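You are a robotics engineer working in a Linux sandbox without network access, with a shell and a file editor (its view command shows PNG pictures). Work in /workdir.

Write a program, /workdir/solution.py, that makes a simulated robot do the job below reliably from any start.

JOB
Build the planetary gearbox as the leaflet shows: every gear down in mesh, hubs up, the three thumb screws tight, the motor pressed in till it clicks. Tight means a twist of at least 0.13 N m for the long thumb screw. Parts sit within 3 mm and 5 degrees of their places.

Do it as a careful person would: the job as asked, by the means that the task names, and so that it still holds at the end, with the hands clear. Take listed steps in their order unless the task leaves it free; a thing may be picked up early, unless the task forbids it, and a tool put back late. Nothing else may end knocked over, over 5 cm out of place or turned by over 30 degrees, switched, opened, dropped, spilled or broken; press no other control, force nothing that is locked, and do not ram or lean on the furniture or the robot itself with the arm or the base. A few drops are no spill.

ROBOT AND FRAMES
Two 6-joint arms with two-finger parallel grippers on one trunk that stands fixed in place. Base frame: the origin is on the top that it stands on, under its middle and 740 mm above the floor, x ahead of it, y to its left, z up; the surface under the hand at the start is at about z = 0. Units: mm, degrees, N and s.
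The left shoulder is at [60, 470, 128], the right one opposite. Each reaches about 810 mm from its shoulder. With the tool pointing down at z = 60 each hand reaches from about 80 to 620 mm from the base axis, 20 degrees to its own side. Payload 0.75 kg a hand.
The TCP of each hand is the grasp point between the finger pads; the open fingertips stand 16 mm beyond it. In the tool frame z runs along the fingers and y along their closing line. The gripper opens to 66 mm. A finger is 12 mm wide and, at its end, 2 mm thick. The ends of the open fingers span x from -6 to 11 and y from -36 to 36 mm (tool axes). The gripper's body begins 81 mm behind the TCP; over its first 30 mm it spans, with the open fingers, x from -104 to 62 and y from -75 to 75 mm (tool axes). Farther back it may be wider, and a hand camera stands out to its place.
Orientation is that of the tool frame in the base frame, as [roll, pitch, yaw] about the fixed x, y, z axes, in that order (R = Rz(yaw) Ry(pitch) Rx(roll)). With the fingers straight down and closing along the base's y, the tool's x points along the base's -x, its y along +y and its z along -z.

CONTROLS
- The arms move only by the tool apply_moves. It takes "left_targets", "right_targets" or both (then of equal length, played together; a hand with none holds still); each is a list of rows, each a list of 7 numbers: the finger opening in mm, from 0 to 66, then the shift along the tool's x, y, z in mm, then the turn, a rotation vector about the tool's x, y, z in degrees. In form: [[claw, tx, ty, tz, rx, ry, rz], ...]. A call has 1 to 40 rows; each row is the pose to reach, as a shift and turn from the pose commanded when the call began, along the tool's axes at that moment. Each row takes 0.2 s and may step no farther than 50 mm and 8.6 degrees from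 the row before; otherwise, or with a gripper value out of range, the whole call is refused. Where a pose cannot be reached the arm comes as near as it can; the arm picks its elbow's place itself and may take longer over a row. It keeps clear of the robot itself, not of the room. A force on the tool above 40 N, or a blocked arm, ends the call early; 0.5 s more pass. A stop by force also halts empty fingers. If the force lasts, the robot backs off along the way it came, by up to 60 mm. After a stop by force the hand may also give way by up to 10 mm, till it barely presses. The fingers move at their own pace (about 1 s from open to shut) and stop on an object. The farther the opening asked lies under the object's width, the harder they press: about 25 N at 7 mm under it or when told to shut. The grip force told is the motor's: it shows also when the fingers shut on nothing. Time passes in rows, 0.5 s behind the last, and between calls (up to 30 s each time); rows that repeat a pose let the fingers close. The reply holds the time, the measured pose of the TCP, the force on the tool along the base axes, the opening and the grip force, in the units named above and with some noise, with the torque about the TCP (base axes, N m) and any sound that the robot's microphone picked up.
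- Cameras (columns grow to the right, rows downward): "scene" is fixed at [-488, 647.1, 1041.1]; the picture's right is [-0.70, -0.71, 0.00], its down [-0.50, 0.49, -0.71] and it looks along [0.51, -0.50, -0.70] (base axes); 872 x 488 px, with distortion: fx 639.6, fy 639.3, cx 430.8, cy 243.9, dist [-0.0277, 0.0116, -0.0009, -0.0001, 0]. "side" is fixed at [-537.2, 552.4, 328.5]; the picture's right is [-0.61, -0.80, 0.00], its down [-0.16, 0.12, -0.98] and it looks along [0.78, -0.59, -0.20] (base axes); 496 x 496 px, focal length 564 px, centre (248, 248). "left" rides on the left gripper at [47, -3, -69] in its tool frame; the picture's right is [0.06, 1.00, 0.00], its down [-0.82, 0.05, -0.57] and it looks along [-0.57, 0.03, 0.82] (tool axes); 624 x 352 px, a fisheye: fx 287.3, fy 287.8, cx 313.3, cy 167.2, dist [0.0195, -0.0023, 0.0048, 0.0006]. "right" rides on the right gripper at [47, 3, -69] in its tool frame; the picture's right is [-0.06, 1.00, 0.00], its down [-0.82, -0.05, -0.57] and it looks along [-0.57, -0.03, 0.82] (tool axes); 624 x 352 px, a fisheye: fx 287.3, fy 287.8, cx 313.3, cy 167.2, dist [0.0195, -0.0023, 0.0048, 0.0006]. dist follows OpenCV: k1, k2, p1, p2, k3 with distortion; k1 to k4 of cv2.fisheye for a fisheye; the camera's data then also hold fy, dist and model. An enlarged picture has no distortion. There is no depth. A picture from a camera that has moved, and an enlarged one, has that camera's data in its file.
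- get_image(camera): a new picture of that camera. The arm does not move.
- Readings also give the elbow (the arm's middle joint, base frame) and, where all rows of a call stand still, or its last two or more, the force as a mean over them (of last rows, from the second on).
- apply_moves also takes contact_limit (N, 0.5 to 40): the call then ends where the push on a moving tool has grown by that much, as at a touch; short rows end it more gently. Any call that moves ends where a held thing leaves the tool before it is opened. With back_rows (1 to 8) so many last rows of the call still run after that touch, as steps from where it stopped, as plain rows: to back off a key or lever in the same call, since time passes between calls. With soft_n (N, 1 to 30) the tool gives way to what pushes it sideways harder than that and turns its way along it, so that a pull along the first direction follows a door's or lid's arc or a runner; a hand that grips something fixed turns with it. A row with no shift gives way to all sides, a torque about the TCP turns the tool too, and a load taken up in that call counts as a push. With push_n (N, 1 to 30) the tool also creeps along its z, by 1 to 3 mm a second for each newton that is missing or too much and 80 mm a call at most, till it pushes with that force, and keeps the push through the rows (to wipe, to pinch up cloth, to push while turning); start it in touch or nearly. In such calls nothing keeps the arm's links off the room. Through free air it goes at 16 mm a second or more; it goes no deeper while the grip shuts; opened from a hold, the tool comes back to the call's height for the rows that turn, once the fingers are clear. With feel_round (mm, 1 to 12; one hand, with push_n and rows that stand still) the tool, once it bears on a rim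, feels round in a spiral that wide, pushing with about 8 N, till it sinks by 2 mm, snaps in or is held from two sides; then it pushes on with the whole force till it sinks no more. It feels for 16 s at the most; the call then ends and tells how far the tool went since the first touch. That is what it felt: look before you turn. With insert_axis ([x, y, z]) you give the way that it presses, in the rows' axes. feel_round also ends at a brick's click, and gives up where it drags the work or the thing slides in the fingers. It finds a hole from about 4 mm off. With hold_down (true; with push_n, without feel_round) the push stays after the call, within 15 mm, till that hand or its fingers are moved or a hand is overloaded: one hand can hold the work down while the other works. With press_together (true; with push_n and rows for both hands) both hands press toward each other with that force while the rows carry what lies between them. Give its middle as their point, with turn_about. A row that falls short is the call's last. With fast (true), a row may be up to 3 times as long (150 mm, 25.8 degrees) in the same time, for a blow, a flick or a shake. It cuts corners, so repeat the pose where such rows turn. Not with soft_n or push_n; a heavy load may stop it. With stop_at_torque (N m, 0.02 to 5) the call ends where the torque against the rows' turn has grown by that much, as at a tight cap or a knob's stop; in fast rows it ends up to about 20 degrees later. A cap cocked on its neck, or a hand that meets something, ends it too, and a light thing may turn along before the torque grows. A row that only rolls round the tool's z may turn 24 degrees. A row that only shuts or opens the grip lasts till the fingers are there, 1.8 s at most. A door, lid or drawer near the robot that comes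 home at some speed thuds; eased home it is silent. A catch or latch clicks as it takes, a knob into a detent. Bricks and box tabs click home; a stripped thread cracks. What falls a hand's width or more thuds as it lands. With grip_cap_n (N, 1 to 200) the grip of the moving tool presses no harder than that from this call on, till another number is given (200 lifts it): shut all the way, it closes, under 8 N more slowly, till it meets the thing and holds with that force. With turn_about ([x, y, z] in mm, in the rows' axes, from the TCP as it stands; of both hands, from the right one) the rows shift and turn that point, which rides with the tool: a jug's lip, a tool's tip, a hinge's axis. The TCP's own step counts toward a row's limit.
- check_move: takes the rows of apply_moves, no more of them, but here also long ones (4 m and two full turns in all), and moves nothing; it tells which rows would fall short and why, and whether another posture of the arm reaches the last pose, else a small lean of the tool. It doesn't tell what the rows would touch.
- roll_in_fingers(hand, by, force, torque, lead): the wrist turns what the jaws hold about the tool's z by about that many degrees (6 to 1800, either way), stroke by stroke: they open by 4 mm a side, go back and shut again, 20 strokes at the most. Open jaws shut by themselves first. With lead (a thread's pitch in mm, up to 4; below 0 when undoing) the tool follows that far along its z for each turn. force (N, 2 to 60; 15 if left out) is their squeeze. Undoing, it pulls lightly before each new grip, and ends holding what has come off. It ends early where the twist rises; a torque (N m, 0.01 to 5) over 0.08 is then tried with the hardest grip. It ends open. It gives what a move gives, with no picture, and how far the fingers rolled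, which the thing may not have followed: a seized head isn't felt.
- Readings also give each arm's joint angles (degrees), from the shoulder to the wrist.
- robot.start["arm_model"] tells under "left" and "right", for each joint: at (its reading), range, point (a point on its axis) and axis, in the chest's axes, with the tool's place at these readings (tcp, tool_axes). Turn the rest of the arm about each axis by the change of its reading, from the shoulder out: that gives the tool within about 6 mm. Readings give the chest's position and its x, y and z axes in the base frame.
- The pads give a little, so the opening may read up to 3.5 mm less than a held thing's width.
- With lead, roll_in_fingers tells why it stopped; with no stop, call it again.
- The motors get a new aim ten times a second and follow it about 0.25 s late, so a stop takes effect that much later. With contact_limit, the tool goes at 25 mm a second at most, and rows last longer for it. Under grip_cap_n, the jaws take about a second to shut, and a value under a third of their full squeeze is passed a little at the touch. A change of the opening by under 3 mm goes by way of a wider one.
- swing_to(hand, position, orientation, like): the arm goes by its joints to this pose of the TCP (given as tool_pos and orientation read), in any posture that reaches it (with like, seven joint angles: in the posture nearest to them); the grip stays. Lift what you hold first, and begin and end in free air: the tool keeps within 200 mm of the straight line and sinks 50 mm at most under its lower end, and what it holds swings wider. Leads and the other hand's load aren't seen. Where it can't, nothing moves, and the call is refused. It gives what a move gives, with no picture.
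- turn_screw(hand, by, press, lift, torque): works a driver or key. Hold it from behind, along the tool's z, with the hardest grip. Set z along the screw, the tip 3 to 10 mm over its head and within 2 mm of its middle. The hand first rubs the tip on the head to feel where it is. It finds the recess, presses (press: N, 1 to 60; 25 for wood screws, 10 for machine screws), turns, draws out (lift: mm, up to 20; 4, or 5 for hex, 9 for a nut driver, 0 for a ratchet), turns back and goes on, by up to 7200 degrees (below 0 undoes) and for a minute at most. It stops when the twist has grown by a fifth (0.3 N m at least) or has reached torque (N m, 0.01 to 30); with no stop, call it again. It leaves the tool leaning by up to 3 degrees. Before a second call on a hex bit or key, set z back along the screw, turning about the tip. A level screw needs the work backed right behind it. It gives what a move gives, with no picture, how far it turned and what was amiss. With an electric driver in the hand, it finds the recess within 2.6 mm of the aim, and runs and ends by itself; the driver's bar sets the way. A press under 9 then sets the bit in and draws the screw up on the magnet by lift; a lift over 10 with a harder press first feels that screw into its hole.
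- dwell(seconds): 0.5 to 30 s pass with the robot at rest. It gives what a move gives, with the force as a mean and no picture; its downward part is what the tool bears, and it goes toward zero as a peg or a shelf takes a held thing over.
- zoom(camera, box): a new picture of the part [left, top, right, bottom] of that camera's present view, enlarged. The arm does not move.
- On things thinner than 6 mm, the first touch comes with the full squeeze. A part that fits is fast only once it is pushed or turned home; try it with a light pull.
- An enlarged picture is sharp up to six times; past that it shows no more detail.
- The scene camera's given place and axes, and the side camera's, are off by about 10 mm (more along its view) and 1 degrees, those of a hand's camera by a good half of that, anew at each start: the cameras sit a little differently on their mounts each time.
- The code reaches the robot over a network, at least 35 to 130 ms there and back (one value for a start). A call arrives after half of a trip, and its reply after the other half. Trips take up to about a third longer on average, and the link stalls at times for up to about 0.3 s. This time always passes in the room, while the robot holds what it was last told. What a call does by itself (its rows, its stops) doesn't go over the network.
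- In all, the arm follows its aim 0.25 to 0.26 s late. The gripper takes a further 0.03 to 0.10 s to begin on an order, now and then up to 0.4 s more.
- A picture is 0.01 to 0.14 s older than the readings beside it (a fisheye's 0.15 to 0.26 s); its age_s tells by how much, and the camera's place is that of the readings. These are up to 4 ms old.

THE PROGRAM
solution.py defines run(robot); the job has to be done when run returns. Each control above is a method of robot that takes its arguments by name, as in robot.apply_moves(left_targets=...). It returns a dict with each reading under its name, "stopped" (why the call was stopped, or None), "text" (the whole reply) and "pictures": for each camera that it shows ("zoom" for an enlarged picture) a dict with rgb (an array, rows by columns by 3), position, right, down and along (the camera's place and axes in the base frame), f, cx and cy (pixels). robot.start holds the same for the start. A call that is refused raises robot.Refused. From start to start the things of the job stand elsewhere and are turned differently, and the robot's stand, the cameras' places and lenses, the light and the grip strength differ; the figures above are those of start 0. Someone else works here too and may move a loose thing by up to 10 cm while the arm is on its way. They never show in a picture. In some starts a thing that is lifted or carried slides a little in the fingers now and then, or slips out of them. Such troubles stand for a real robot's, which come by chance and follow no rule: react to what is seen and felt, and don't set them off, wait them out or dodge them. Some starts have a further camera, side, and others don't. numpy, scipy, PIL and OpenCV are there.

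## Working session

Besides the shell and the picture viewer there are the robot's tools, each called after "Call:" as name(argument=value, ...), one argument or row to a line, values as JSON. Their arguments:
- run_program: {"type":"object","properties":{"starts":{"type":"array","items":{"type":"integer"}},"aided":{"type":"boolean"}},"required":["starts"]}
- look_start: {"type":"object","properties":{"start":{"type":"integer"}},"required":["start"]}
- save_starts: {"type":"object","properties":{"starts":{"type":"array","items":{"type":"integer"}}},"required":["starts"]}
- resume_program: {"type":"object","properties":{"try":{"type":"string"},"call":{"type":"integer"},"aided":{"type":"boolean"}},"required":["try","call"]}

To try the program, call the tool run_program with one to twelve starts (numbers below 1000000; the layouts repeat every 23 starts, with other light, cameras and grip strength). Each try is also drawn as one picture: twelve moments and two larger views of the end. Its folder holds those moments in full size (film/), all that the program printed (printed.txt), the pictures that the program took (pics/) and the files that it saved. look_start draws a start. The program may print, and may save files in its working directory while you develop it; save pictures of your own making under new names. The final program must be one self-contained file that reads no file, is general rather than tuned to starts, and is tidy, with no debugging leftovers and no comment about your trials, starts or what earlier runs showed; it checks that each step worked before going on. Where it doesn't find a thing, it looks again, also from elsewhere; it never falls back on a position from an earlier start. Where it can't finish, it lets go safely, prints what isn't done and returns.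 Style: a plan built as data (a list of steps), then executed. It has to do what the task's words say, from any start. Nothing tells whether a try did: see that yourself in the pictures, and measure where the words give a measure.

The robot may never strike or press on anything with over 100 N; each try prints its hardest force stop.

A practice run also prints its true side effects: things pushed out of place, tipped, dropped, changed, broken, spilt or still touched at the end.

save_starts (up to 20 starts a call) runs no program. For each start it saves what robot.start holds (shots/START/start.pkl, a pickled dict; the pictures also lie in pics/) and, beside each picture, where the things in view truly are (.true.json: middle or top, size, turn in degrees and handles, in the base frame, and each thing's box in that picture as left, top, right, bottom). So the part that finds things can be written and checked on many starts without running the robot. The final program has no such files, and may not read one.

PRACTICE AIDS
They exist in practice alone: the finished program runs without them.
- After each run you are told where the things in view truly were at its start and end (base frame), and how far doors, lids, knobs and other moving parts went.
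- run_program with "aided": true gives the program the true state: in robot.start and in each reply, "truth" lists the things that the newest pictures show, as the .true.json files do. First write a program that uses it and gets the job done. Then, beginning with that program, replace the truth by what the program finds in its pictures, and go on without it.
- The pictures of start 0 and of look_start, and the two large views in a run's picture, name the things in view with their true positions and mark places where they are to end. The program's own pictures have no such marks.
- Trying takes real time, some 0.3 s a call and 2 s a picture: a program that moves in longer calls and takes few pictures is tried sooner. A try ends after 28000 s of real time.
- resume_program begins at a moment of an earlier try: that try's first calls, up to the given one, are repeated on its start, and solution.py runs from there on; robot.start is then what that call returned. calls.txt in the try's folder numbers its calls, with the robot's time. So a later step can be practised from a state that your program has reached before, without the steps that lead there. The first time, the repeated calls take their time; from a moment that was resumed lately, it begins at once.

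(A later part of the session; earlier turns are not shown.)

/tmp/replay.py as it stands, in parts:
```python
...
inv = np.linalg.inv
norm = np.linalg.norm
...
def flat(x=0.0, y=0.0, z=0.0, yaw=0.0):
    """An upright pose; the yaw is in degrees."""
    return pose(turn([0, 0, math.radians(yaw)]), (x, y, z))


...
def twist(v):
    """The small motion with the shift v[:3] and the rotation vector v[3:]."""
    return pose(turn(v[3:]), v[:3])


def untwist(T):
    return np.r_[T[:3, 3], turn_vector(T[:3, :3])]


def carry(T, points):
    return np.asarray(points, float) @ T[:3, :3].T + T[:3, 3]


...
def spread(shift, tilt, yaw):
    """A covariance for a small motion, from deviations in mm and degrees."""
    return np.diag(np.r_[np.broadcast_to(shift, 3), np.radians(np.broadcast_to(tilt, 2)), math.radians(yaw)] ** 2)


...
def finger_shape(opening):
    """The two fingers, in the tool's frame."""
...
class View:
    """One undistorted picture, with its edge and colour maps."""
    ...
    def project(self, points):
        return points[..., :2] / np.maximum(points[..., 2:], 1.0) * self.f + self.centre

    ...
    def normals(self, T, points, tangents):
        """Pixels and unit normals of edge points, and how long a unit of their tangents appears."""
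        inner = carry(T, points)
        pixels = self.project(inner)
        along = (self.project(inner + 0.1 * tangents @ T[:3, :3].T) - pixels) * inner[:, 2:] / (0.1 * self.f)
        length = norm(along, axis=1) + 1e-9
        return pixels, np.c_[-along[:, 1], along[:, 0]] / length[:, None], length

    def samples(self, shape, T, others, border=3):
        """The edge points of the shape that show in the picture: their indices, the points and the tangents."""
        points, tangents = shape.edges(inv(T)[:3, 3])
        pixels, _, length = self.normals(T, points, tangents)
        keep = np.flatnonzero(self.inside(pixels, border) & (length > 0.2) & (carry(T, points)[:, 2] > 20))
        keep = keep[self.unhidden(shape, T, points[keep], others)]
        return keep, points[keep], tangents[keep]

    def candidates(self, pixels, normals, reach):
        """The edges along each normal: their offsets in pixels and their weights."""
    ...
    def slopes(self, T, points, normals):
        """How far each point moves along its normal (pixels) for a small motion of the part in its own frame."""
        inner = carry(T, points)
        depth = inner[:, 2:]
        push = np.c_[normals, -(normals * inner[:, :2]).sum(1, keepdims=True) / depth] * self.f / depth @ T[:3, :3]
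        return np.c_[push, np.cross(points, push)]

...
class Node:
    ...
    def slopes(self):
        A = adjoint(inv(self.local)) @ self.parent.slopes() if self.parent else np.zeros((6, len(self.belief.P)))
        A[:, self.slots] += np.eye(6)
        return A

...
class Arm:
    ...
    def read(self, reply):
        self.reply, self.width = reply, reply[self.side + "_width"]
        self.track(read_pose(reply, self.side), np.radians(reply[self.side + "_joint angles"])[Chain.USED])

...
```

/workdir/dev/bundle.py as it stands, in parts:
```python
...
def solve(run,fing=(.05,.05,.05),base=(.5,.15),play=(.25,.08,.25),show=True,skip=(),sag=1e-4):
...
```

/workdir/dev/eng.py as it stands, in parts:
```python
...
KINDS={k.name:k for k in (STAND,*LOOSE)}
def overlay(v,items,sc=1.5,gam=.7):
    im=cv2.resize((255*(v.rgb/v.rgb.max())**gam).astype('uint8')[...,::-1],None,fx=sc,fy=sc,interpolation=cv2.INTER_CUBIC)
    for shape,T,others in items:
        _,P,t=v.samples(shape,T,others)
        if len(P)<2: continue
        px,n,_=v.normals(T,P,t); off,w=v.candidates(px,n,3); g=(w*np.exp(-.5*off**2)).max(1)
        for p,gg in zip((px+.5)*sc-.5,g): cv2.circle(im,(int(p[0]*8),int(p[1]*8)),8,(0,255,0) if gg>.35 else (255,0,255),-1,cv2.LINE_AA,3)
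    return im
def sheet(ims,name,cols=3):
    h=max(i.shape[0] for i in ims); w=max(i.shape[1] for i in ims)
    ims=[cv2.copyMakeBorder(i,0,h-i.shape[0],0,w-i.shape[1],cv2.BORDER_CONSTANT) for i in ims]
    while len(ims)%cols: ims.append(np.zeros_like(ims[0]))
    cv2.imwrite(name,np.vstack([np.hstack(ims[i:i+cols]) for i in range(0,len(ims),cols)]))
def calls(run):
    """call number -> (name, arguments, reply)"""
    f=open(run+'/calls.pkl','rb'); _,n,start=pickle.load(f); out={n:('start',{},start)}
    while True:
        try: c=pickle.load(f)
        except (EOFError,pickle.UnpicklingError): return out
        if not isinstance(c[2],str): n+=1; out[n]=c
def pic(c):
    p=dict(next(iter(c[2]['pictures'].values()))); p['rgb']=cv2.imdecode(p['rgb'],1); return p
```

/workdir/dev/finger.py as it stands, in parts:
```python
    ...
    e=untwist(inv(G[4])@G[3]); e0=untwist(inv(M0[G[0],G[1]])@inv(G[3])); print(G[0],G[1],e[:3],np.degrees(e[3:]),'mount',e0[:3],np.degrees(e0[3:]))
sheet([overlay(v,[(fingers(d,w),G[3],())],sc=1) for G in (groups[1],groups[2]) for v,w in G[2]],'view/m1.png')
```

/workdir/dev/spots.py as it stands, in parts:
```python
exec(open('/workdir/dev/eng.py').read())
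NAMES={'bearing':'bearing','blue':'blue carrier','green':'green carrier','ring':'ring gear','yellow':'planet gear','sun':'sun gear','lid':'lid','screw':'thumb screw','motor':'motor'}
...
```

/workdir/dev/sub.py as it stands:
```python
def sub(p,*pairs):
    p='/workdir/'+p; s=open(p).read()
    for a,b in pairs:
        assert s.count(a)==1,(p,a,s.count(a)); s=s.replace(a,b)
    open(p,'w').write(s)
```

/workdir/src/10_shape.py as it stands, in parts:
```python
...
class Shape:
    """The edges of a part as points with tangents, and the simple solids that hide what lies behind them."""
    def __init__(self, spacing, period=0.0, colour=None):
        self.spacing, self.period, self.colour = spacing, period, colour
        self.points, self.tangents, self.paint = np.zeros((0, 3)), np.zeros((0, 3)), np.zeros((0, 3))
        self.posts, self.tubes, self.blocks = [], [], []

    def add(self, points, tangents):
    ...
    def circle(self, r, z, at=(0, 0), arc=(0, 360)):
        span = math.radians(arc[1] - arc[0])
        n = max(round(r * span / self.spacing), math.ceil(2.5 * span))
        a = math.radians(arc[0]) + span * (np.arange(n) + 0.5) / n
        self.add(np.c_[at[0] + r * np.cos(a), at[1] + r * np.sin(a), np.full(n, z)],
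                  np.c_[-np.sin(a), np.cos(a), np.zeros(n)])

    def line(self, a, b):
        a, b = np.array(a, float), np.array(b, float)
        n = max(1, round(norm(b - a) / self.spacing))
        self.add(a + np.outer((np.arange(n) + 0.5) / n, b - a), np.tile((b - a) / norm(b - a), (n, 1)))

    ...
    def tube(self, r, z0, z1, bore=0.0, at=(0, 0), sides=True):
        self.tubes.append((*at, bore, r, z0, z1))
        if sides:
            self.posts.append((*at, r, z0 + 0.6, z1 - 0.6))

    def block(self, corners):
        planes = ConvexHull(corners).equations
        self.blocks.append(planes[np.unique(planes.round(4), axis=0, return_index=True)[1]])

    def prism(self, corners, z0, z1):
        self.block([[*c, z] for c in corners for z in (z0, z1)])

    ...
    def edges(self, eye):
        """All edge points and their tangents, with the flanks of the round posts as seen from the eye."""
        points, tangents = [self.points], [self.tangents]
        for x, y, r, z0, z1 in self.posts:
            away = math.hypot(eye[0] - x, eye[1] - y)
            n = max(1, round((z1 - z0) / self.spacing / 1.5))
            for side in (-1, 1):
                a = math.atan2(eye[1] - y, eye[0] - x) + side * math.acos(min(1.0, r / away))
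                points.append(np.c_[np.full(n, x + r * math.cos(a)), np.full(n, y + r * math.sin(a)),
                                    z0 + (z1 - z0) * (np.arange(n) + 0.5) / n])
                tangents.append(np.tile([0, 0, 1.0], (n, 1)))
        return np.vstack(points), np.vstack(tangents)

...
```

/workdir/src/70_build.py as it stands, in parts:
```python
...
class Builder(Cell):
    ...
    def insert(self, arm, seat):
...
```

Call:
run_program(
  starts=[1,2],
)

```text
start 1: the program ran to its end; ended at 294 s after 129 calls; force stops 0; side effects: none; picture: runs/014_start1/film.png
truly, at the start (base frame, mm): gearbox stand middle [164.0, 3.0, 20.0], turned -99.0 degrees; wide ball bearing middle [75.0, 140.0, 13.0], turned -90.0 degrees; blue planet carrier middle [95.0, 330.0, 33.0], turned -90.0 degrees; green planet carrier middle [95.0, 230.0, 29.0], turned -90.0 degrees; orange ring gear middle [230.0, 308.0, 23.0], turned -90.0 degrees; yellow planet gear middle [123.0, -132.0, 18.0], turned -90.0 degrees; yellow planet gear middle [123.0, -192.0, 18.0], turned -83.0 degrees; yellow planet gear middle [123.0, -252.0, 18.0], turned -76.0 degrees; orange ring gear middle [230.0, 172.0, 23.0], turned -90.0 degrees; yellow planet gear middle [63.0, -132.0, 18.0], turned -90.0 degrees; yellow planet gear middle [63.0, -192.0, 18.0], turned -83.0 degrees; yellow planet gear middle [63.0, -252.0, 18.0], turned -76.0 degrees; red sun gear middle [137.0, 140.0, 24.0], turned -90.0 degrees; grey gearbox lid middle [237.0, -168.0, 32.0], turned -90.0 degrees; long thumb screw middle [195.0, -348.0, 63.0], turned -90.0 degrees; long thumb screw middle [133.0, -348.0, 63.0], turned -90.0 degrees
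truly, at the end (base frame, mm): gearbox stand middle [164.0, 3.0, 20.0], turned -99.0 degrees; wide ball bearing middle [75.0, 140.0, 13.0], turned -90.0 degrees; blue planet carrier middle [95.0, 330.0, 33.0], turned -90.0 degrees; green planet carrier middle [95.0, 230.0, 29.0], turned -90.0 degrees; orange ring gear middle [230.0, 308.0, 23.0], turned -90.0 degrees; yellow planet gear middle [123.0, -132.0, 18.0], turned -90.0 degrees; yellow planet gear middle [123.0, -192.0, 18.0], turned -83.0 degrees; yellow planet gear middle [123.0, -252.0, 18.0], turned -76.0 degrees; orange ring gear middle [230.0, 172.0, 23.0], turned -90.0 degrees; yellow planet gear middle [63.0, -132.0, 18.0], turned -90.0 degrees; yellow planet gear middle [63.0, -192.0, 18.0], turned -83.0 degrees; yellow planet gear middle [63.0, -252.0, 18.0], turned -76.0 degrees; red sun gear middle [137.0, 140.0, 24.0], turned -90.0 degrees; grey gearbox lid middle [237.0, -168.0, 32.0], turned -90.0 degrees; long thumb screw middle [195.0, -348.0, 63.0], turned -90.0 degrees; long thumb screw middle [133.0, -348.0, 63.0], turned -90.0 degrees

start 2: the program ran to its end; ended at 291 s after 129 calls; force stops 0; side effects: none; picture: runs/014_start2/film.png
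truly, at the start (base frame, mm): gearbox stand middle [227.0, -7.0, 20.0], turned -95.0 degrees; wide ball bearing middle [75.0, 140.0, 13.0], turned -90.0 degrees; blue planet carrier middle [95.0, 330.0, 33.0], turned -90.0 degrees; green planet carrier middle [95.0, 230.0, 29.0], turned -90.0 degrees; orange ring gear middle [230.0, 308.0, 23.0], turned -90.0 degrees; yellow planet gear middle [132.0, -152.0, 18.0], turned -89.0 degrees; yellow planet gear middle [133.0, -211.0, 18.0], turned -83.0 degrees; yellow planet gear middle [134.0, -271.0, 18.0], turned -75.0 degrees; orange ring gear middle [230.0, 172.0, 23.0], turned -90.0 degrees; yellow planet gear middle [71.0, -154.0, 18.0], turned -89.0 degrees; yellow planet gear middle [74.0, -211.0, 18.0], turned -82.0 degrees; yellow planet gear middle [75.0, -271.0, 18.0], turned -76.0 degrees; red sun gear middle [137.0, 140.0, 24.0], turned -90.0 degrees; grey gearbox lid middle [249.0, -184.0, 32.0], turned -90.0 degrees; long thumb screw middle [209.0, -362.0, 63.0], turned -91.0 degrees; long thumb screw middle [147.0, -361.0, 63.0], turned -93.0 degrees
truly, at the end (base frame, mm): gearbox stand middle [227.0, -7.0, 20.0], turned -95.0 degrees; wide ball bearing middle [75.0, 140.0, 13.0], turned -90.0 degrees; blue planet carrier middle [95.0, 330.0, 33.0], turned -90.0 degrees; green planet carrier middle [95.0, 230.0, 29.0], turned -90.0 degrees; orange ring gear middle [230.0, 308.0, 23.0], turned -90.0 degrees; yellow planet gear middle [132.0, -152.0, 18.0], turned -89.0 degrees; yellow planet gear middle [133.0, -211.0, 18.0], turned -83.0 degrees; yellow planet gear middle [134.0, -271.0, 18.0], turned -75.0 degrees; orange ring gear middle [230.0, 172.0, 23.0], turned -90.0 degrees; yellow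 planet gear middle [71.0, -154.0, 18.0], turned -89.0 degrees; yellow planet gear middle [74.0, -211.0, 18.0], turned -82.0 degrees; yellow planet gear middle [75.0, -271.0, 18.0], turned -76.0 degrees; red sun gear middle [137.0, 140.0, 24.0], turned -90.0 degrees; grey gearbox lid middle [249.0, -184.0, 32.0], turned -90.0 degrees; long thumb screw middle [209.0, -362.0, 63.0], turned -91.0 degrees; long thumb screw middle [147.0, -361.0, 63.0], turned -93.0 degrees
```

```bash
cd /workdir && cut -d']' -f2- runs/014_start[12]/log.txt | cut -c1-150
```

```text
 P0 mean [-0.11 -0.57 -1.6  -0.04  0.01 -0.32  0.1   0.22 -0.11] sd [0.61 0.3  0.87 0.05 0.1  0.13 0.12 0.11 0.07]
 P1 mean [-0.06 -0.42 -0.49 -0.06  0.03 -0.14  0.15  0.05 -0.03] sd [0.42 0.36 0.79 0.07 0.08 0.18 0.16 0.15 0.15]
 P2 mean [-0.36 -0.31 -0.62 -0.13  0.01 -0.14  0.22  0.06 -0.17] sd [0.53 0.19 0.94 0.04 0.07 0.15 0.11 0.15 0.12]
 P3 mean [-0.34 -0.37 -0.01 -0.07  0.14 -0.22  0.09  0.13 -0.07] sd [0.35 0.44 0.67 0.07 0.12 0.22 0.11 0.17 0.08]
 P4 mean [ 0.26 -0.86 -0.23  0.02  0.06 -0.14  0.07 -0.04  0.03] sd [0.33 0.41 0.82 0.06 0.1  0.15 0.2  0.14 0.11]
 P5 mean [ 0.15 -0.73 -0.49 -0.09  0.06 -0.18  0.29  0.03 -0.1 ] sd [0.47 0.3  0.69 0.1  0.12 0.15 0.17 0.12 0.14]
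 P6 mean [-0.35 -0.78 -0.77 -0.06  0.08 -0.27  0.1   0.09 -0.2 ] sd [0.54 0.25 0.88 0.12 0.09 0.19 0.19 0.16 0.11]
 P0 mean [ 0.64 -0.69  0.2  -0.05  0.15 -0.1   0.3  -0.01 -0.14] sd [0.35 0.24 0.42 0.08 0.1  0.08 0.09 0.11 0.14]
 P1 mean [ 0.35 -0.72  0.22 -0.06  0.18 -0.13  0.23  0.01 -0.19] sd [0.39 0.29 0.44 0.06 0.1  0.06 0.06 0.11 0.17]
 P2 mean [ 0.12 -0.43  0.11 -0.06  0.11 -0.09  0.15  0.01 -0.1 ] sd [0.39 0.24 0.3  0.12 0.14 0.13 0.18 0.18 0.26]
 P3 mean [ 0.01 -0.56 -0.09 -0.01  0.2  -0.22  0.05  0.17 -0.01] sd [0.27 0.36 0.48 0.11 0.14 0.15 0.14 0.18 0.22]
 P4 mean [-0.17 -0.61 -0.14 -0.15  0.11 -0.14  0.19  0.03 -0.32] sd [0.41 0.27 0.22 0.08 0.06 0.05 0.19 0.09 0.21]
 P5 mean [-0.06 -0.74 -0.1  -0.09  0.21 -0.24  0.16  0.14 -0.19] sd [0.36 0.27 0.31 0.11 0.11 0.08 0.09 0.11 0.15]
 P6 mean [ 0.12 -0.87 -0.16 -0.04  0.13 -0.16  0.14  0.02 -0.08] sd [0.26 0.32 0.42 0.04 0.09 0.07 0.1  0.16 0.15]
 P0 mean [ 1.08 -0.28  0.08  0.02  0.01  0.    0.26 -0.01 -0.13] sd [0.34 0.75 0.76 0.09 0.14 0.22 0.17 0.16 0.17]
 P1 mean [ 0.9  -0.58 -0.14 -0.    0.09 -0.17  0.28  0.1  -0.13] sd [0.35 0.68 0.33 0.03 0.16 0.25 0.09 0.21 0.18]
 P2 mean [ 0.99 -0.55  0.    0.02  0.11 -0.17  0.25  0.11 -0.02] sd [0.79 1.19 1.64 0.09 0.19 0.54 0.07 0.36 0.08]
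 P3 mean [ 1.09 -0.85  0.1   0.08  0.17 -0.26  0.15  0.15  0.17] sd [1.26 0.71 0.9  0.12 0.29 0.44 0.08 0.3  0.16]
 P4 mean [ 0.98 -0.62 -0.59  0.1   0.04 -0.18  0.08  0.1  -0.05] sd [0.6  0.66 0.94 0.06 0.15 0.25 0.08 0.24 0.1 ]
 P5 mean [ 0.99 -0.38  0.29  0.03  0.    0.05  0.22 -0.09 -0.08] sd [0.79 0.64 0.88 0.09 0.19 0.36 0.16 0.23 0.16]
 P6 mean [ 0.47 -1.05 -0.16  0.04  0.17 -0.3   0.11  0.11  0.  ] sd [0.88 0.55 1.03 0.1  0.14 0.18 0.12 0.19 0.14]
 P0 mean [ 0.47 -0.46  0.37 -0.02  0.24 -0.16  0.18  0.12 -0.07] sd [0.61 0.51 0.62 0.08 0.18 0.14 0.15 0.08 0.13]
 P1 mean [ 0.81  0.02  0.17  0.05  0.12 -0.08  0.17  0.16 -0.16] sd [0.41 0.59 0.64 0.09 0.13 0.16 0.06 0.15 0.12]
 P2 mean [ 0.66  0.24  0.5   0.01  0.08  0.02  0.16  0.04 -0.14] sd [0.53 0.63 0.77 0.15 0.14 0.18 0.12 0.19 0.28]
 P3 mean [ 0.21 -0.53  0.08 -0.04  0.27 -0.25  0.15  0.22 -0.26] sd [0.61 0.62 1.05 0.17 0.11 0.26 0.14 0.3  0.17]
 P4 mean [ 0.15 -0.09  0.27 -0.13  0.18 -0.12  0.23  0.14 -0.29] sd [0.93 0.52 0.46 0.1  0.11 0.1  0.16 0.11 0.19]
 P5 mean [ 0.52 -0.14  0.55 -0.06  0.16 -0.05  0.25  0.04 -0.14] sd [0.44 0.75 0.5  0.13 0.21 0.2  0.09 0.15 0.14]
 P6 mean [ 0.9  -0.94  0.36  0.1   0.34 -0.26  0.17  0.16  0.06] sd [0.55 0.97 0.27 0.1  0.2  0.21 0.08 0.1  0.12]
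```

```bash
cd /workdir && cat > /tmp/s4.py <<'E'
exec(open('/workdir/dev/eng.py').read())
ims=[]
for run in ('012_start0','012_start1','012_start7'):
    C=calls('runs/'+run); V=pickle.load(open(f'runs/{run}/views.pkl','rb'))
    for v in V:
        if v['call']<65 and not v['fits'] and v['side']=='right' and v['tool'][1,3]<-280 and v['width']>64:
            p=pic(C[v['call']]); im=p['rgb'][...,::-1].copy(); cv2.putText(im,f"{run} {v['call']} {v['tool'][:3,3].round()}",(5,20),0,.6,(0,255,255),2); ims.append(cv2.resize(im,None,fx=.8,fy=.8))
sheet(ims,'view/m1.png',3)
E
python3 /tmp/s4.py; grep -n "thumb\|motor" runs/012_start[07]/log.txt | cut -c1-150
```

```text
runs/012_start0/log.txt:29:[25 41s]       fit motor: 0.24 n421 paint 1.0 d [-11.11   0.44  14.03] [0.49 1.14 3.75] chi 3.3 f503 0.3s
runs/012_start0/log.txt:38:[29 48s]       fit motor: 0.19 n359 paint 1.0 d [ 11.47   5.21 -12.54] [-0.68  0.19 -2.06] chi 2.9 f503 0.2s
runs/012_start0/log.txt:39:[29 48s]       fit motor: 0.23 n213 paint 1.0 d [ 4.96 -1.42 -1.84] [0.13 0.37 4.41] chi 1.7 f503 0.2s
runs/012_start0/log.txt:40:[29 48s]       fit motor: 0.18 n266 paint 1.0 d [ 3.84  8.91 -6.29] [-0.01 -0.35 -3.65] chi 2.8 f503 0.2s
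runs/012_start0/log.txt:41:[29 48s]       fit thumb screw: 0.11 n222 paint 1.0 d [ 2.5  -0.36 -1.71] [ 0.08  0.25 -9.56] chi 1.1 f503 0.1s
runs/012_start0/log.txt:44:[31 58s]       fit motor: 0.16 n345 paint 1.0 d [10.3   6.35 -8.04] [-0.25  0.4  -7.18] chi 2.1 f503 0.2s
runs/012_start0/log.txt:46:[33 64s]       fit motor: 0.18 n351 paint 1.0 d [0.72 0.85 6.69] [-0.    0.65  3.74] chi 1.6 f503 0.4s
runs/012_start0/log.txt:47:[33 64s]       fit thumb screw: 0.35 n163 paint 1.0 d [ 1.11 -1.61 -0.17] [-0.74 -0.61  6.55] chi 1.7 f503 0.1s
runs/012_start0/log.txt:48:[34 64s]       fit thumb screw: 0.28 n158 paint 1.0 d [ 0.84 -2.13  4.79] [ -1.36  -0.69 -12.79] chi 3.5 f1634 0.1s
runs/012_start0/log.txt:70:[50 96s]       fit motor: 0.22 n370 paint 1.0 d [-0.98 -7.44 -1.15] [ 0.01 -0.15 -3.7 ] chi 2.6 f503 0.3s
runs/012_start0/log.txt:71:[50 96s]       fit motor: 0.29 n465 paint 1.0 d [ 2.65 -0.17  1.75] [-0.73  0.21 -3.9 ] chi 1.9 f503 0.3s
runs/012_start0/log.txt:72:[51 96s]       fit motor: 0.28 n465 paint 1.0 d [ 4.44 -0.45  1.01] [-0.4  -0.53  0.04] chi 2.2 f1564 0.2s
runs/012_start0/log.txt:73:[51 96s]       fit motor: 0.25 n454 paint 1.0 d [-6.41 -1.54 12.95] [ 0.46  0.12 -1.73] chi 3.4 f503 0.3s
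runs/012_start0/log.txt:74:[51 96s]       fit thumb screw: 0.14 n254 paint 1.0 d [11.98 -2.25 -8.69] [  0.12   0.86 -11.55] chi 2.8 f503 0.1s
runs/012_start0/log.txt:76:[53 106s]       fit motor: 0.66 n381 paint 1.0 d [ 0.57 -0.61 -2.31] [ 0.44 -0.19  1.55] chi 0.9 f503 0.4s
runs/012_start0/log.txt:77:[54 106s]       fit motor: 0.55 n381 paint 1.0 d [-0.31 -0.15  0.3 ] [-0.57  0.75 -0.35] chi 1.3 f1624 0.2s
runs/012_start0/log.txt:78:[54 106s]       fit thumb screw: 0.13 n256 paint 1.0 d [ 9.37  4.75 -6.66] [-0.42  0.67  6.76] chi 2.3 f503 0.1s
runs/012_start0/log.txt:79:[54 106s]       fit thumb screw: 0.45 n153 paint 1.0 d [-0.72 -0.34  2.19] [-0.17  0.45 -5.02] chi 1.0 f503 0.1s
runs/012_start0/log.txt:80:[55 106s]       fit thumb screw: 0.65 n151 paint 1.0 d [-0.32 -1.35 -0.3 ] [-0.85  0.33  0.1 ] chi 1.4 f1634 0.1s
runs/012_start0/log.txt:81:[55 106s]       fit thumb screw: 0.12 n182 paint 1.0 d [-0.01 -3.15 -7.89] [ 0.15  0.23 14.02] chi 1.8 f503 0.1s
runs/012_start0/log.txt:87:[59 112s]       fit thumb screw: 0.45 n190 paint 1.0 d [-1.2   0.    1.21] [-0.1   0.54 -4.05] chi 0.9 f503 0.2s
runs/012_start0/log.txt:88:[60 112s]       fit thumb screw: 0.55 n193 paint 1.0 d [-1.07  1.66  0.87] [ 0.74  0.49 12.12] chi 2.7 f1641 0.2s
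runs/012_start0/log.txt:104:      motor [ 238.48 -306.25   33.03] yaw 85.2 tilt [-0.12  0.49]
runs/012_start0/log.txt:105:      thumb screw [ 176.39 -365.6    10.9 ] yaw -4.9 tilt [-0.94  0.73]
runs/012_start0/log.txt:108:      thumb screw [ 113.64 -359.56   11.1 ] yaw 8.1 tilt [0.73 0.88]
runs/012_start7/log.txt:30:[24 41s]       fit motor: 0.29 n465 paint 1.0 d [ 3.07  3.32 -0.97] [0.22 0.78 2.83] chi 2.4 f503 0.3s
runs/012_start7/log.txt:31:[25 41s]       fit motor: 0.27 n465 paint 1.0 d [ 4.5  -0.78 -1.19] [ 0.13  1.32 -0.25] chi 2.5 f1622 0.2s
runs/012_start7/log.txt:32:[25 41s]       fit motor: 0.37 n465 paint 1.0 d [-7.46  1.23  8.66] [0.13 1.02 2.19] chi 2.4 f503 0.3s
runs/012_start7/log.txt:33:[26 41s]       fit motor: 0.33 n465 paint 1.0 d [0.51 1.39 0.35] [ 0.21 -0.54  0.22] chi 1.1 f1550 0.2s
runs/012_start7/log.txt:66:[48 103s]       fit thumb screw: 0.16 n239 paint 1.0 d [ 3.31  0.5  -5.25] [0.11 0.01 4.91] chi 1.0 f503 0.2s
runs/012_start7/log.txt:68:[50 109s]       fit thumb screw: 0.34 n214 paint 1.0 d [0.78 1.14 4.1 ] [ 0.59 -0.27 -1.59] chi 1.2 f503 0.1s
runs/012_start7/log.txt:69:[51 109s]       fit thumb screw: 0.56 n211 paint 1.0 d [ 0.02  2.5  -1.81] [ 1.61 -0.25 12.74] chi 3.5 f1622 0.1s
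runs/012_start7/log.txt:75:[55 113s]       fit thumb screw: 0.33 n210 paint 1.0 d [2.1  1.82 4.52] [ 0.69 -0.85 -1.29] chi 1.9 f503 0.1s
runs/012_start7/log.txt:76:[56 113s]       fit thumb screw: 0.59 n226 paint 1.0 d [ 1.65  0.78 -1.13] [ 0.53 -1.   -0.11] chi 1.8 f1613 0.1s
runs/012_start7/log.txt:77:[56 113s]       fit thumb screw: 0.13 n149 paint 1.0 d [-1.1  -3.53 -8.55] [ 0.62 -0.18 13.17] chi 2.2 f503 0.1s
runs/012_start7/log.txt:78:[56 113s]       fit thumb screw: 0.12 n217 paint 1.0 d [-0.89  3.55  3.26] [-0.57 -1.47  9.85] chi 3.1 f503 0.1s
runs/012_start7/log.txt:79:[56 113s]       fit thumb screw: 0.12 n169 paint 1.0 d [ 1.82  2.56 -6.11] [-0.02 -0.29  6.01] chi 1.7 f503 0.1s
runs/012_start7/log.txt:85:[60 119s]       fit thumb screw: 0.12 n169 paint 1.0 d [0.83 4.65 3.75] [-0.3  -0.09 -1.6 ] chi 2.7 f503 0.2s
runs/012_start7/log.txt:86:[60 119s]       fit thumb screw: 0.11 n171 paint 1.0 d [-2.75  2.24 -6.7 ] [-0.03 -0.28  1.25] chi 1.7 f503 0.2s
runs/012_start7/log.txt:87:[60 119s]       fit thumb screw: 0.13 n248 paint 1.0 d [-0.48 -0.8  -0.89] [0.28 0.19 3.11] chi 0.8 f503 0.1s
runs/012_start7/log.txt:92:      motor [298.48 122.93  44.48] yaw 1.7 tilt [0.34 0.47]
runs/012_start7/log.txt:98:      thumb screw [ 139.1  -341.37   11.28] yaw 11.1 tilt [ 1.92 -0.83]
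runs/012_start7/log.txt:101:      thumb screw [  16.89 -339.07   12.43] yaw -1.4 tilt [ 1.17 -1.73]
```

View /workdir/view/m1.png

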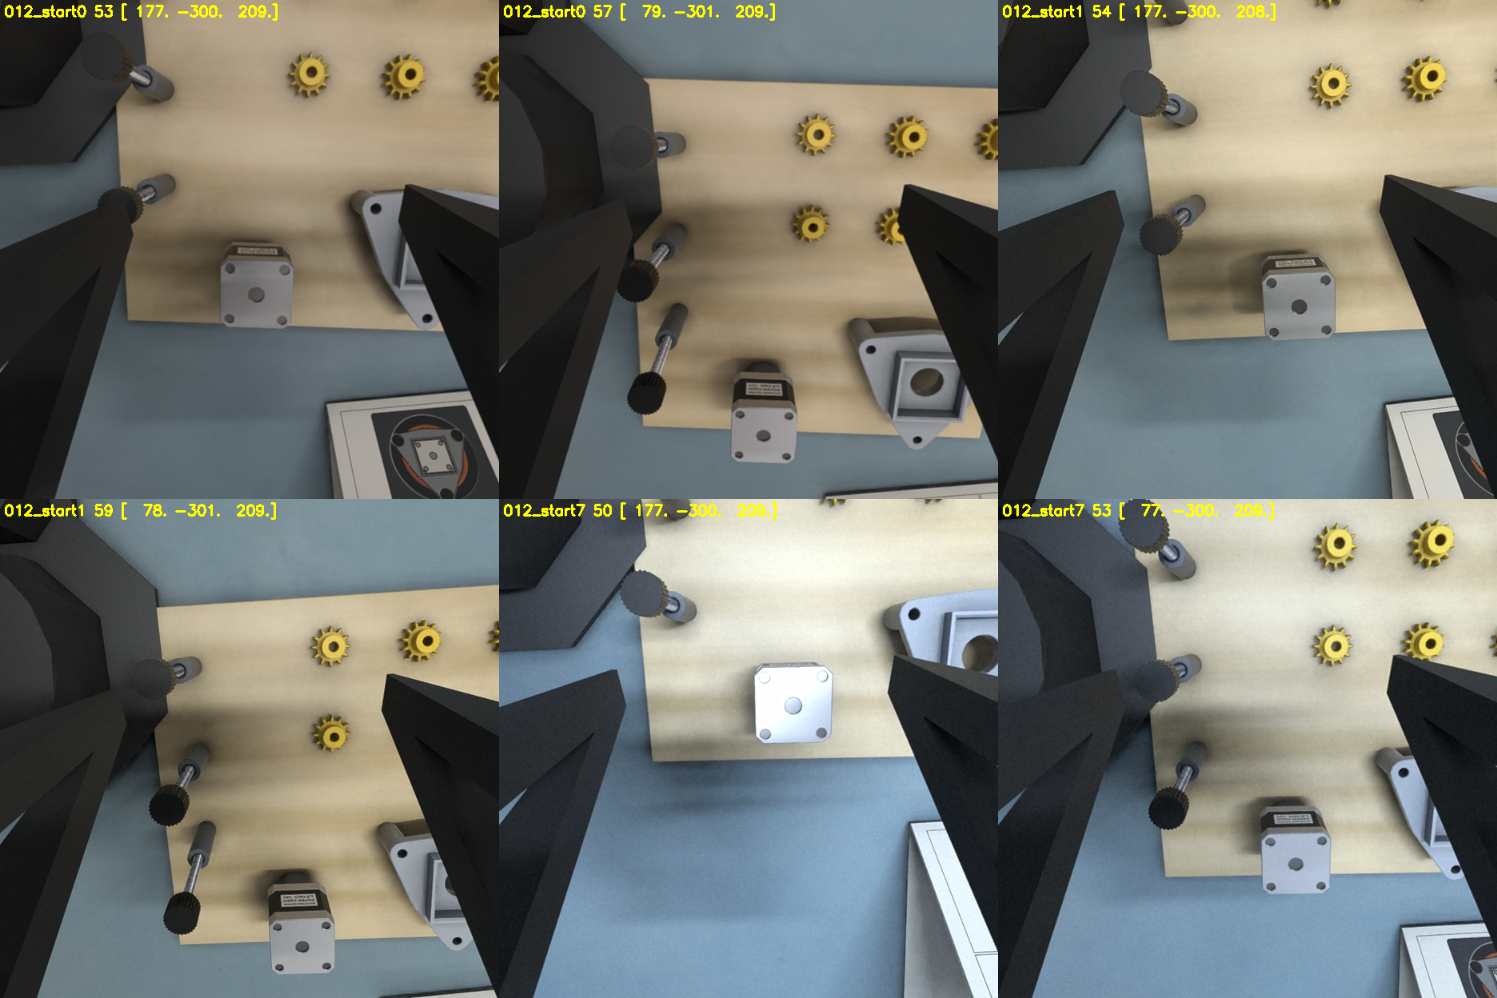

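```bash
cd /workdir && cat > /tmp/s5.py <<'E'
exec(open('/workdir/dev/eng.py').read())
ims=[]
for run,pick in (('012_start1',None),('012_start7',None)):
    C=calls('runs/'+run); V=pickle.load(open(f'runs/{run}/views.pkl','rb'))
    vs=[(v,f) for v in V for f in v['fits'] if f['kind'] in('planet gear','sun gear') and v['call']>70]
    print([(v['call'],f['kind'][0],int(f['held']),int(f['built'])) for v,f in vs])
    for v,f in (vs[1:3]+vs[-5:-3] if run[-1]=='1' else vs[1:3]):
        w=View(pic(C[v['call']])); c=w.project(carry(f['T'],[0,0,8])).round().astype(int); r=int(17*w.f/f['T'][2,3])
        im=np.pad(w.rgb,((200,200),(200,200),(0,0)))[c[1]-r+200:c[1]+r+200,c[0]-r+200:c[0]+r+200]
        ims.append(cv2.resize((255*(im/im.max())**.8).astype('uint8')[...,::-1],(620,620),interpolation=cv2.INTER_CUBIC))
sheet(ims,'view/m1.png',3)
E
python3 /tmp/s5.py
```

```text
[(145, 'p', 0, 0), (147, 'p', 0, 0), (153, 'p', 1, 0), (155, 'p', 1, 0), (162, 'p', 1, 0), (167, 'p', 0, 1), (171, 'p', 0, 0), (174, 'p', 0, 0), (180, 'p', 1, 0), (182, 'p', 1, 0), (189, 'p', 1, 0), (194, 'p', 0, 1), (198, 'p', 0, 0), (203, 'p', 0, 0), (207, 'p', 1, 0), (209, 'p', 1, 0), (217, 'p', 1, 0), (222, 'p', 0, 1), (275, 'p', 0, 0), (278, 'p', 0, 0), (282, 'p', 1, 0), (284, 'p', 1, 0), (293, 'p', 1, 0), (298, 'p', 0, 1), (302, 'p', 0, 0), (304, 'p', 0, 0), (309, 'p', 1, 0), (311, 'p', 1, 0), (318, 'p', 1, 0), (323, 'p', 0, 1), (327, 'p', 0, 0), (329, 'p', 0, 0), (335, 'p', 1, 0), (337, 'p', 1, 0), (342, 'p', 1, 0), (347, 'p', 0, 1), (352, 's', 0, 0), (354, 's', 0, 0), (359, 's', 1, 0), (361, 's', 1, 0), (368, 's', 1, 0), (373, 's', 0, 1)]
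[(137, 'p', 0, 0), (139, 'p', 0, 0), (143, 'p', 1, 0), (144, 'p', 1, 0), (146, 'p', 1, 0), (147, 'p', 1, 0)]
```

View /workdir/view/m1.png

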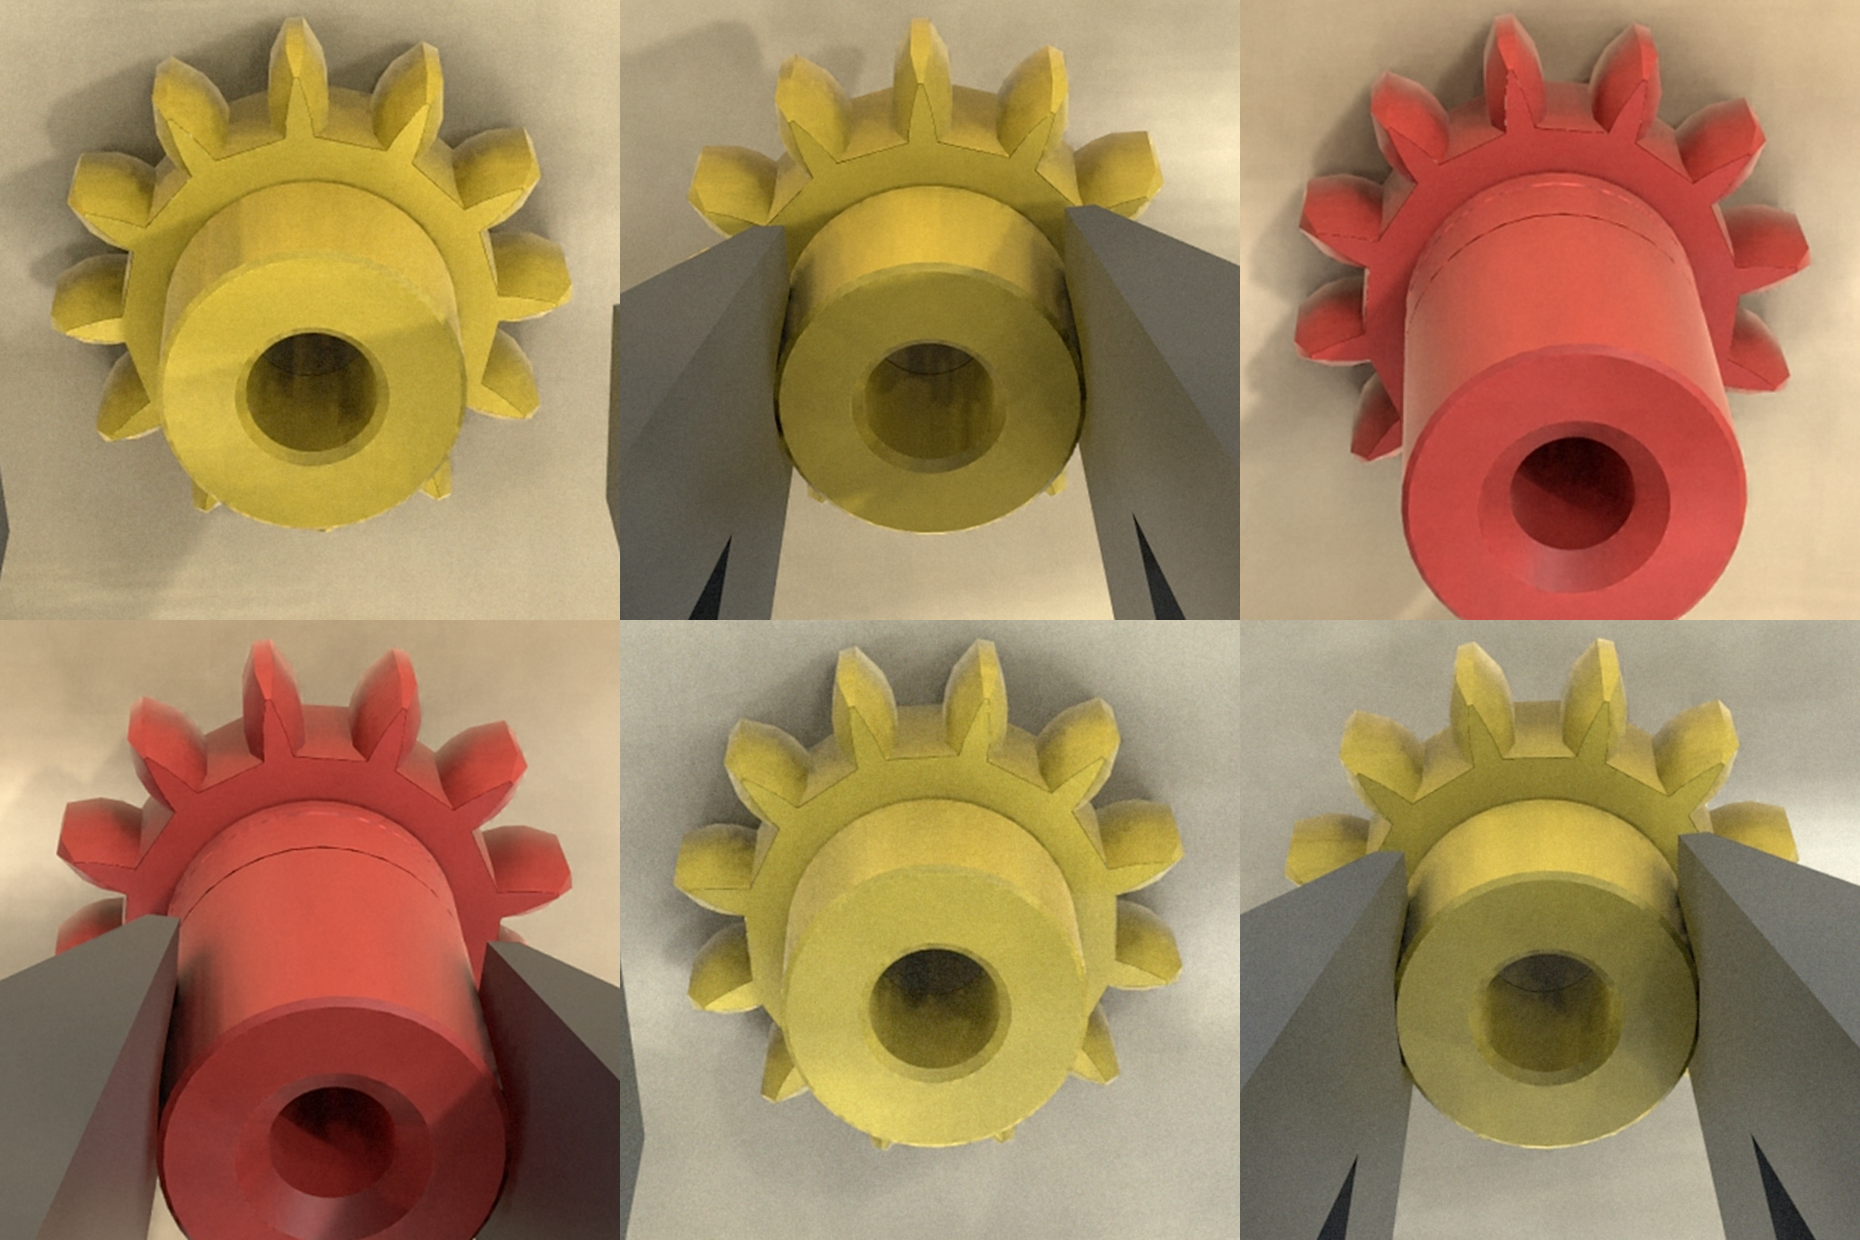

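```bash
cd /workdir && python3 - <<'E'
import sys; sys.path.insert(0,'/workdir/dev')
from sub import sub
sub('src/10_shape.py',
("""        self.posts, self.tubes, self.blocks = [], [], []
""","""        self.posts, self.tubes, self.blocks, self.folds = [], [], [], np.zeros((0, 4, 3))
"""),
("""    def prism(self, corners, z0, z1):""",
'''    def solid(self, corners, keep):
        """A block whose edges show only where they form its outline; keep says which points of them count."""
        self.block(corners)
        hull = ConvexHull(corners)
        for face, neighbours, plane in zip(hull.simplices, hull.neighbors, hull.equations[:, :3]):
            for k, other in enumerate(hull.equations[neighbours, :3]):
                if plane @ other < 0.9999 and tuple(plane) < tuple(other):
                    edge = Shape(self.spacing)
                    edge.line(*hull.points[np.delete(face, k)])
                    folds = [[[p, t, plane, other]] for p, t in zip(edge.points, edge.tangents) if keep(p)]
                    self.folds = np.vstack([self.folds, *folds])

    def prism(self, corners, z0, z1):'''),
("""        points, tangents = [self.points], [self.tangents]
""","""        facing = np.einsum("nk,nfk->nf", eye - self.folds[:, 0], self.folds[:, 2:]) > 0
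        outline = self.folds[facing[:, 0] != facing[:, 1]]
        points, tangents = [self.points, outline[:, 0]], [self.tangents, outline[:, 1]]
"""))
E
cat > dev/metro2.py <<'E'
"""metro2.py kind fixed,keys [k=v ...]: refits a model's dimensions to the close-ups of recorded tries."""
exec(open('/workdir/dev/eng.py').read())
def gear(d):
    s=Shape(.6,30)
    for r,z in ((d['hub'],d['Hh']),(d['hub'],d['zt']),(d['bc'],d['H']),(d['b'],d['zb'])): s.circle(r,z)
    s.tube(d['hub'],d['zt'],d['Hh'],bore=d['b']); s.tube(d['root'],.5,d['zt'],sides=False)
    for a in range(0,360,30):
        T=flat(yaw=a)
        star=carry(T,[[d['r1'],-d['w1'],d['zt']],[d['rt'],0,d['zt']],[d['r1'],d['w1'],d['zt']]])
        s.line(star[0],star[1]); s.line(star[1],star[2]); s.line(star[2],carry(flat(yaw=30),star[0]))
        s.circle(d['root'],d['z0'],arc=(a+9,a+21))
        body=[[r,sg*w,z] for sg in (-1,1) for r,w in ((9.0,d['w0']),(d['mid'],d['mw']),(d['tip'],d['tw'])) for z in (d['zl'],d['zu'])]
        s.solid(np.vstack([carry(T,body),star]),lambda p: norm(p[:2])>10.0 and p[2]<7.9)
    return s
def screw(d):
    s=Shape(.6,360/28)
    a=np.arange(112)*math.pi/56
    r,rate=d['R']+d['rib']*np.cos(28*a),-d['rib']*28*np.sin(28*a)
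    s.circle(d['R'],107); s.circle(d['R'],d['z1']); s.tube(d['R']-.3,d['z1'],107,sides=False); s.tube(d['sh'],d['z0'],90)
    return s
D={'planet gear':(gear,dict(hub=7.5,H=17.5,Hh=17.1,zt=8.5,bc=3.6,b=3.15,zb=17.05,root=9.5,r1=9.35,w1=.75,rt=12.3,z0=.5,w0=1.4,mid=11.6,mw=1.5,tip=13.45,tw=.5,zl=2,zu=6.5)),
 'sun gear':(gear,dict(hub=7.5,H=30.3,Hh=29.9,zt=8.5,bc=4.13,b=2.71,zb=29.1,root=9.5,r1=9.35,w1=.75,rt=12.3,z0=.5,w0=1.4,mid=11.6,mw=1.5,tip=13.45,tw=.5,zl=2,zu=6.5)),
 'thumb screw':(screw,dict(R=8.8,rib=.2,z1=95,sh=3,z0=46))}
if os.path.exists('/tmp/more_models.py'): exec(open('/tmp/more_models.py').read())
name=sys.argv[1]; fixed=sys.argv[2].split(','); build,d=D[name]; d=dict(d)
for a in sys.argv[3:]: k,v=a.split('='); d[k]=float(v)
views=[]
for run in os.environ.get('RUNS','012_start1 012_start7 012_start0').split():
    C=calls('runs/'+run)
    for v in pickle.load(open(f'runs/{run}/views.pkl','rb')):
        for f in v['fits']:
            if f['kind']==name and f['seen'] and (not f['built'] or 'BUILT' in os.environ) and norm(f['T'][:3,3])<float(os.environ.get('FAR',175)):
                others=[(finger_shape(round(v['width'])),*f['others'][0][1:])]+[(KINDS[o[0]].shape,*o[1:]) for o in f['others'][1:] if o[0] in KINDS]
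                views.append([f"{run[-1]}:{v['call']}",C[v['call']],f['T'],0,f['T'],others])
views=views[::max(1,len(views)//14)]
for x in views: x[1]=View(pic(x[1]))
keys=[k for k in d if k not in fixed]; K=inv(spread(2,.4,3))
def nearest(q,P,eye):
    Q=q.edges(eye)[0]; return Q[((P[:,None]-Q[None])**2).sum(2).argmin(1)]-P
for it,width in enumerate([4,3,3,2.5,2,2,1.5,1.5,1.2,1,1,1]):
    s=build(d); ss=[build({**d,k:d[k]+1e-5}) for k in keys]; n=len(keys)
    H=np.zeros((n+6*len(views),)*2); g=np.zeros(len(H)); H[:n,:n]=np.eye(n)/.05**2
    for j,x in enumerate(views):
        v,T=x[1],x[2]; idx,P,t=v.samples(s,T,x[5]); px,nn,_=v.normals(T,P,t); off,w=v.candidates(px,nn,9); J=v.slopes(T,P,nn)
        eye=inv(T)[:3,3]; Jd=np.array([(nearest(q,P,eye)/1e-5*J[:,:3]).sum(1) for q in ss]).T; Jd[np.abs(Jd)>200]=0
        near=w*np.exp(-.5*(off/width)**2); tot=near.sum(1); tr_=1/(tot+.15)/width**2
        A=np.zeros((len(P),len(H))); A[:,:n]=Jd; A[:,n+6*j:n+6*j+6]=J
        H+=A.T@(A*(tr_*tot)[:,None]); g+=A.T@(tr_*(near*off).sum(1))
        H[n+6*j:n+6*j+6,n+6*j:n+6*j+6]+=K; g[n+6*j:n+6*j+6]-=K@untwist(inv(x[4])@T)
        x[3]=(w*np.exp(-.5*off**2)).max(1).mean()
    dx=np.linalg.solve(H,g)*1.3
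    for i,k in enumerate(keys): d[k]+=dx[i]
    for j,x in enumerate(views): x[2]=x[2]@twist(dx[n+6*j:n+6*j+6])
print(' '.join(f'{k}={v:.2f}' for k,v in d.items()))
print([(x[0],round(float(x[3]),2),round(float(norm(x[2][:3,3])/norm(x[4][:3,3])),3)) for x in views])
s=build(d); ims=[]
for x in views[:2]+views[-1:]:
    c=x[1].project(carry(x[2],s.points)); lo=np.maximum(c.min(0)-25,0); hi=np.minimum(c.max(0)+25,x[1].size); sc=620/(hi-lo).max()
    ims.append(overlay(x[1],[(s,x[2],x[5])],sc=sc)[int(lo[1]*sc):int(hi[1]*sc),int(lo[0]*sc):int(hi[0]*sc)])
sheet(ims,'view/m1.png')
E
time python3 dev/metro2.py "sun gear" hub; time python3 dev/metro2.py "planet gear" hub
```

```text
hub=7.50 H=30.22 Hh=29.86 zt=8.55 bc=4.18 b=2.71 zb=28.91 root=9.60 r1=9.69 w1=0.78 rt=13.20 z0=0.52 w0=1.54 mid=11.81 mw=1.38 tip=13.57 tw=0.44 zl=1.90 zu=6.84
[('1:352', 0.62, 1.005), ('1:354', 0.6, 1.003), ('1:359', 0.58, 1.003), ('1:361', 0.6, 1.004), ('1:368', 0.54, 0.999)]
hub=7.50 H=17.63 Hh=16.97 zt=8.51 bc=3.59 b=3.20 zb=16.82 root=9.64 r1=9.70 w1=0.80 rt=13.18 z0=0.49 w0=1.57 mid=11.84 mw=1.39 tip=13.62 tw=0.44 zl=1.83 zu=6.82
[('1:145', 0.54, 1.005), ('1:153', 0.49, 1.007), ('1:162', 0.59, 1.005), ('1:174', 0.51, 1.008), ('1:182', 0.56, 0.992), ('1:198', 0.53, 1.004), ('1:207', 0.49, 1.005), ('1:217', 0.61, 1.004), ('1:278', 0.52, 1.004), ('1:284', 0.54, 1.004), ('1:302', 0.53, 1.004), ('1:309', 0.52, 1.006), ('1:318', 0.5, 1.006), ('1:329', 0.51, 1.007), ('1:337', 0.56, 1.004), ('7:137', 0.48, 1.008), ('7:144', 0.42, 0.995)]
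real	0m12.512s
user	0m14.973s
sys	0m0.128s

real	0m30.239s
user	0m49.189s
sys	0m0.144s
```

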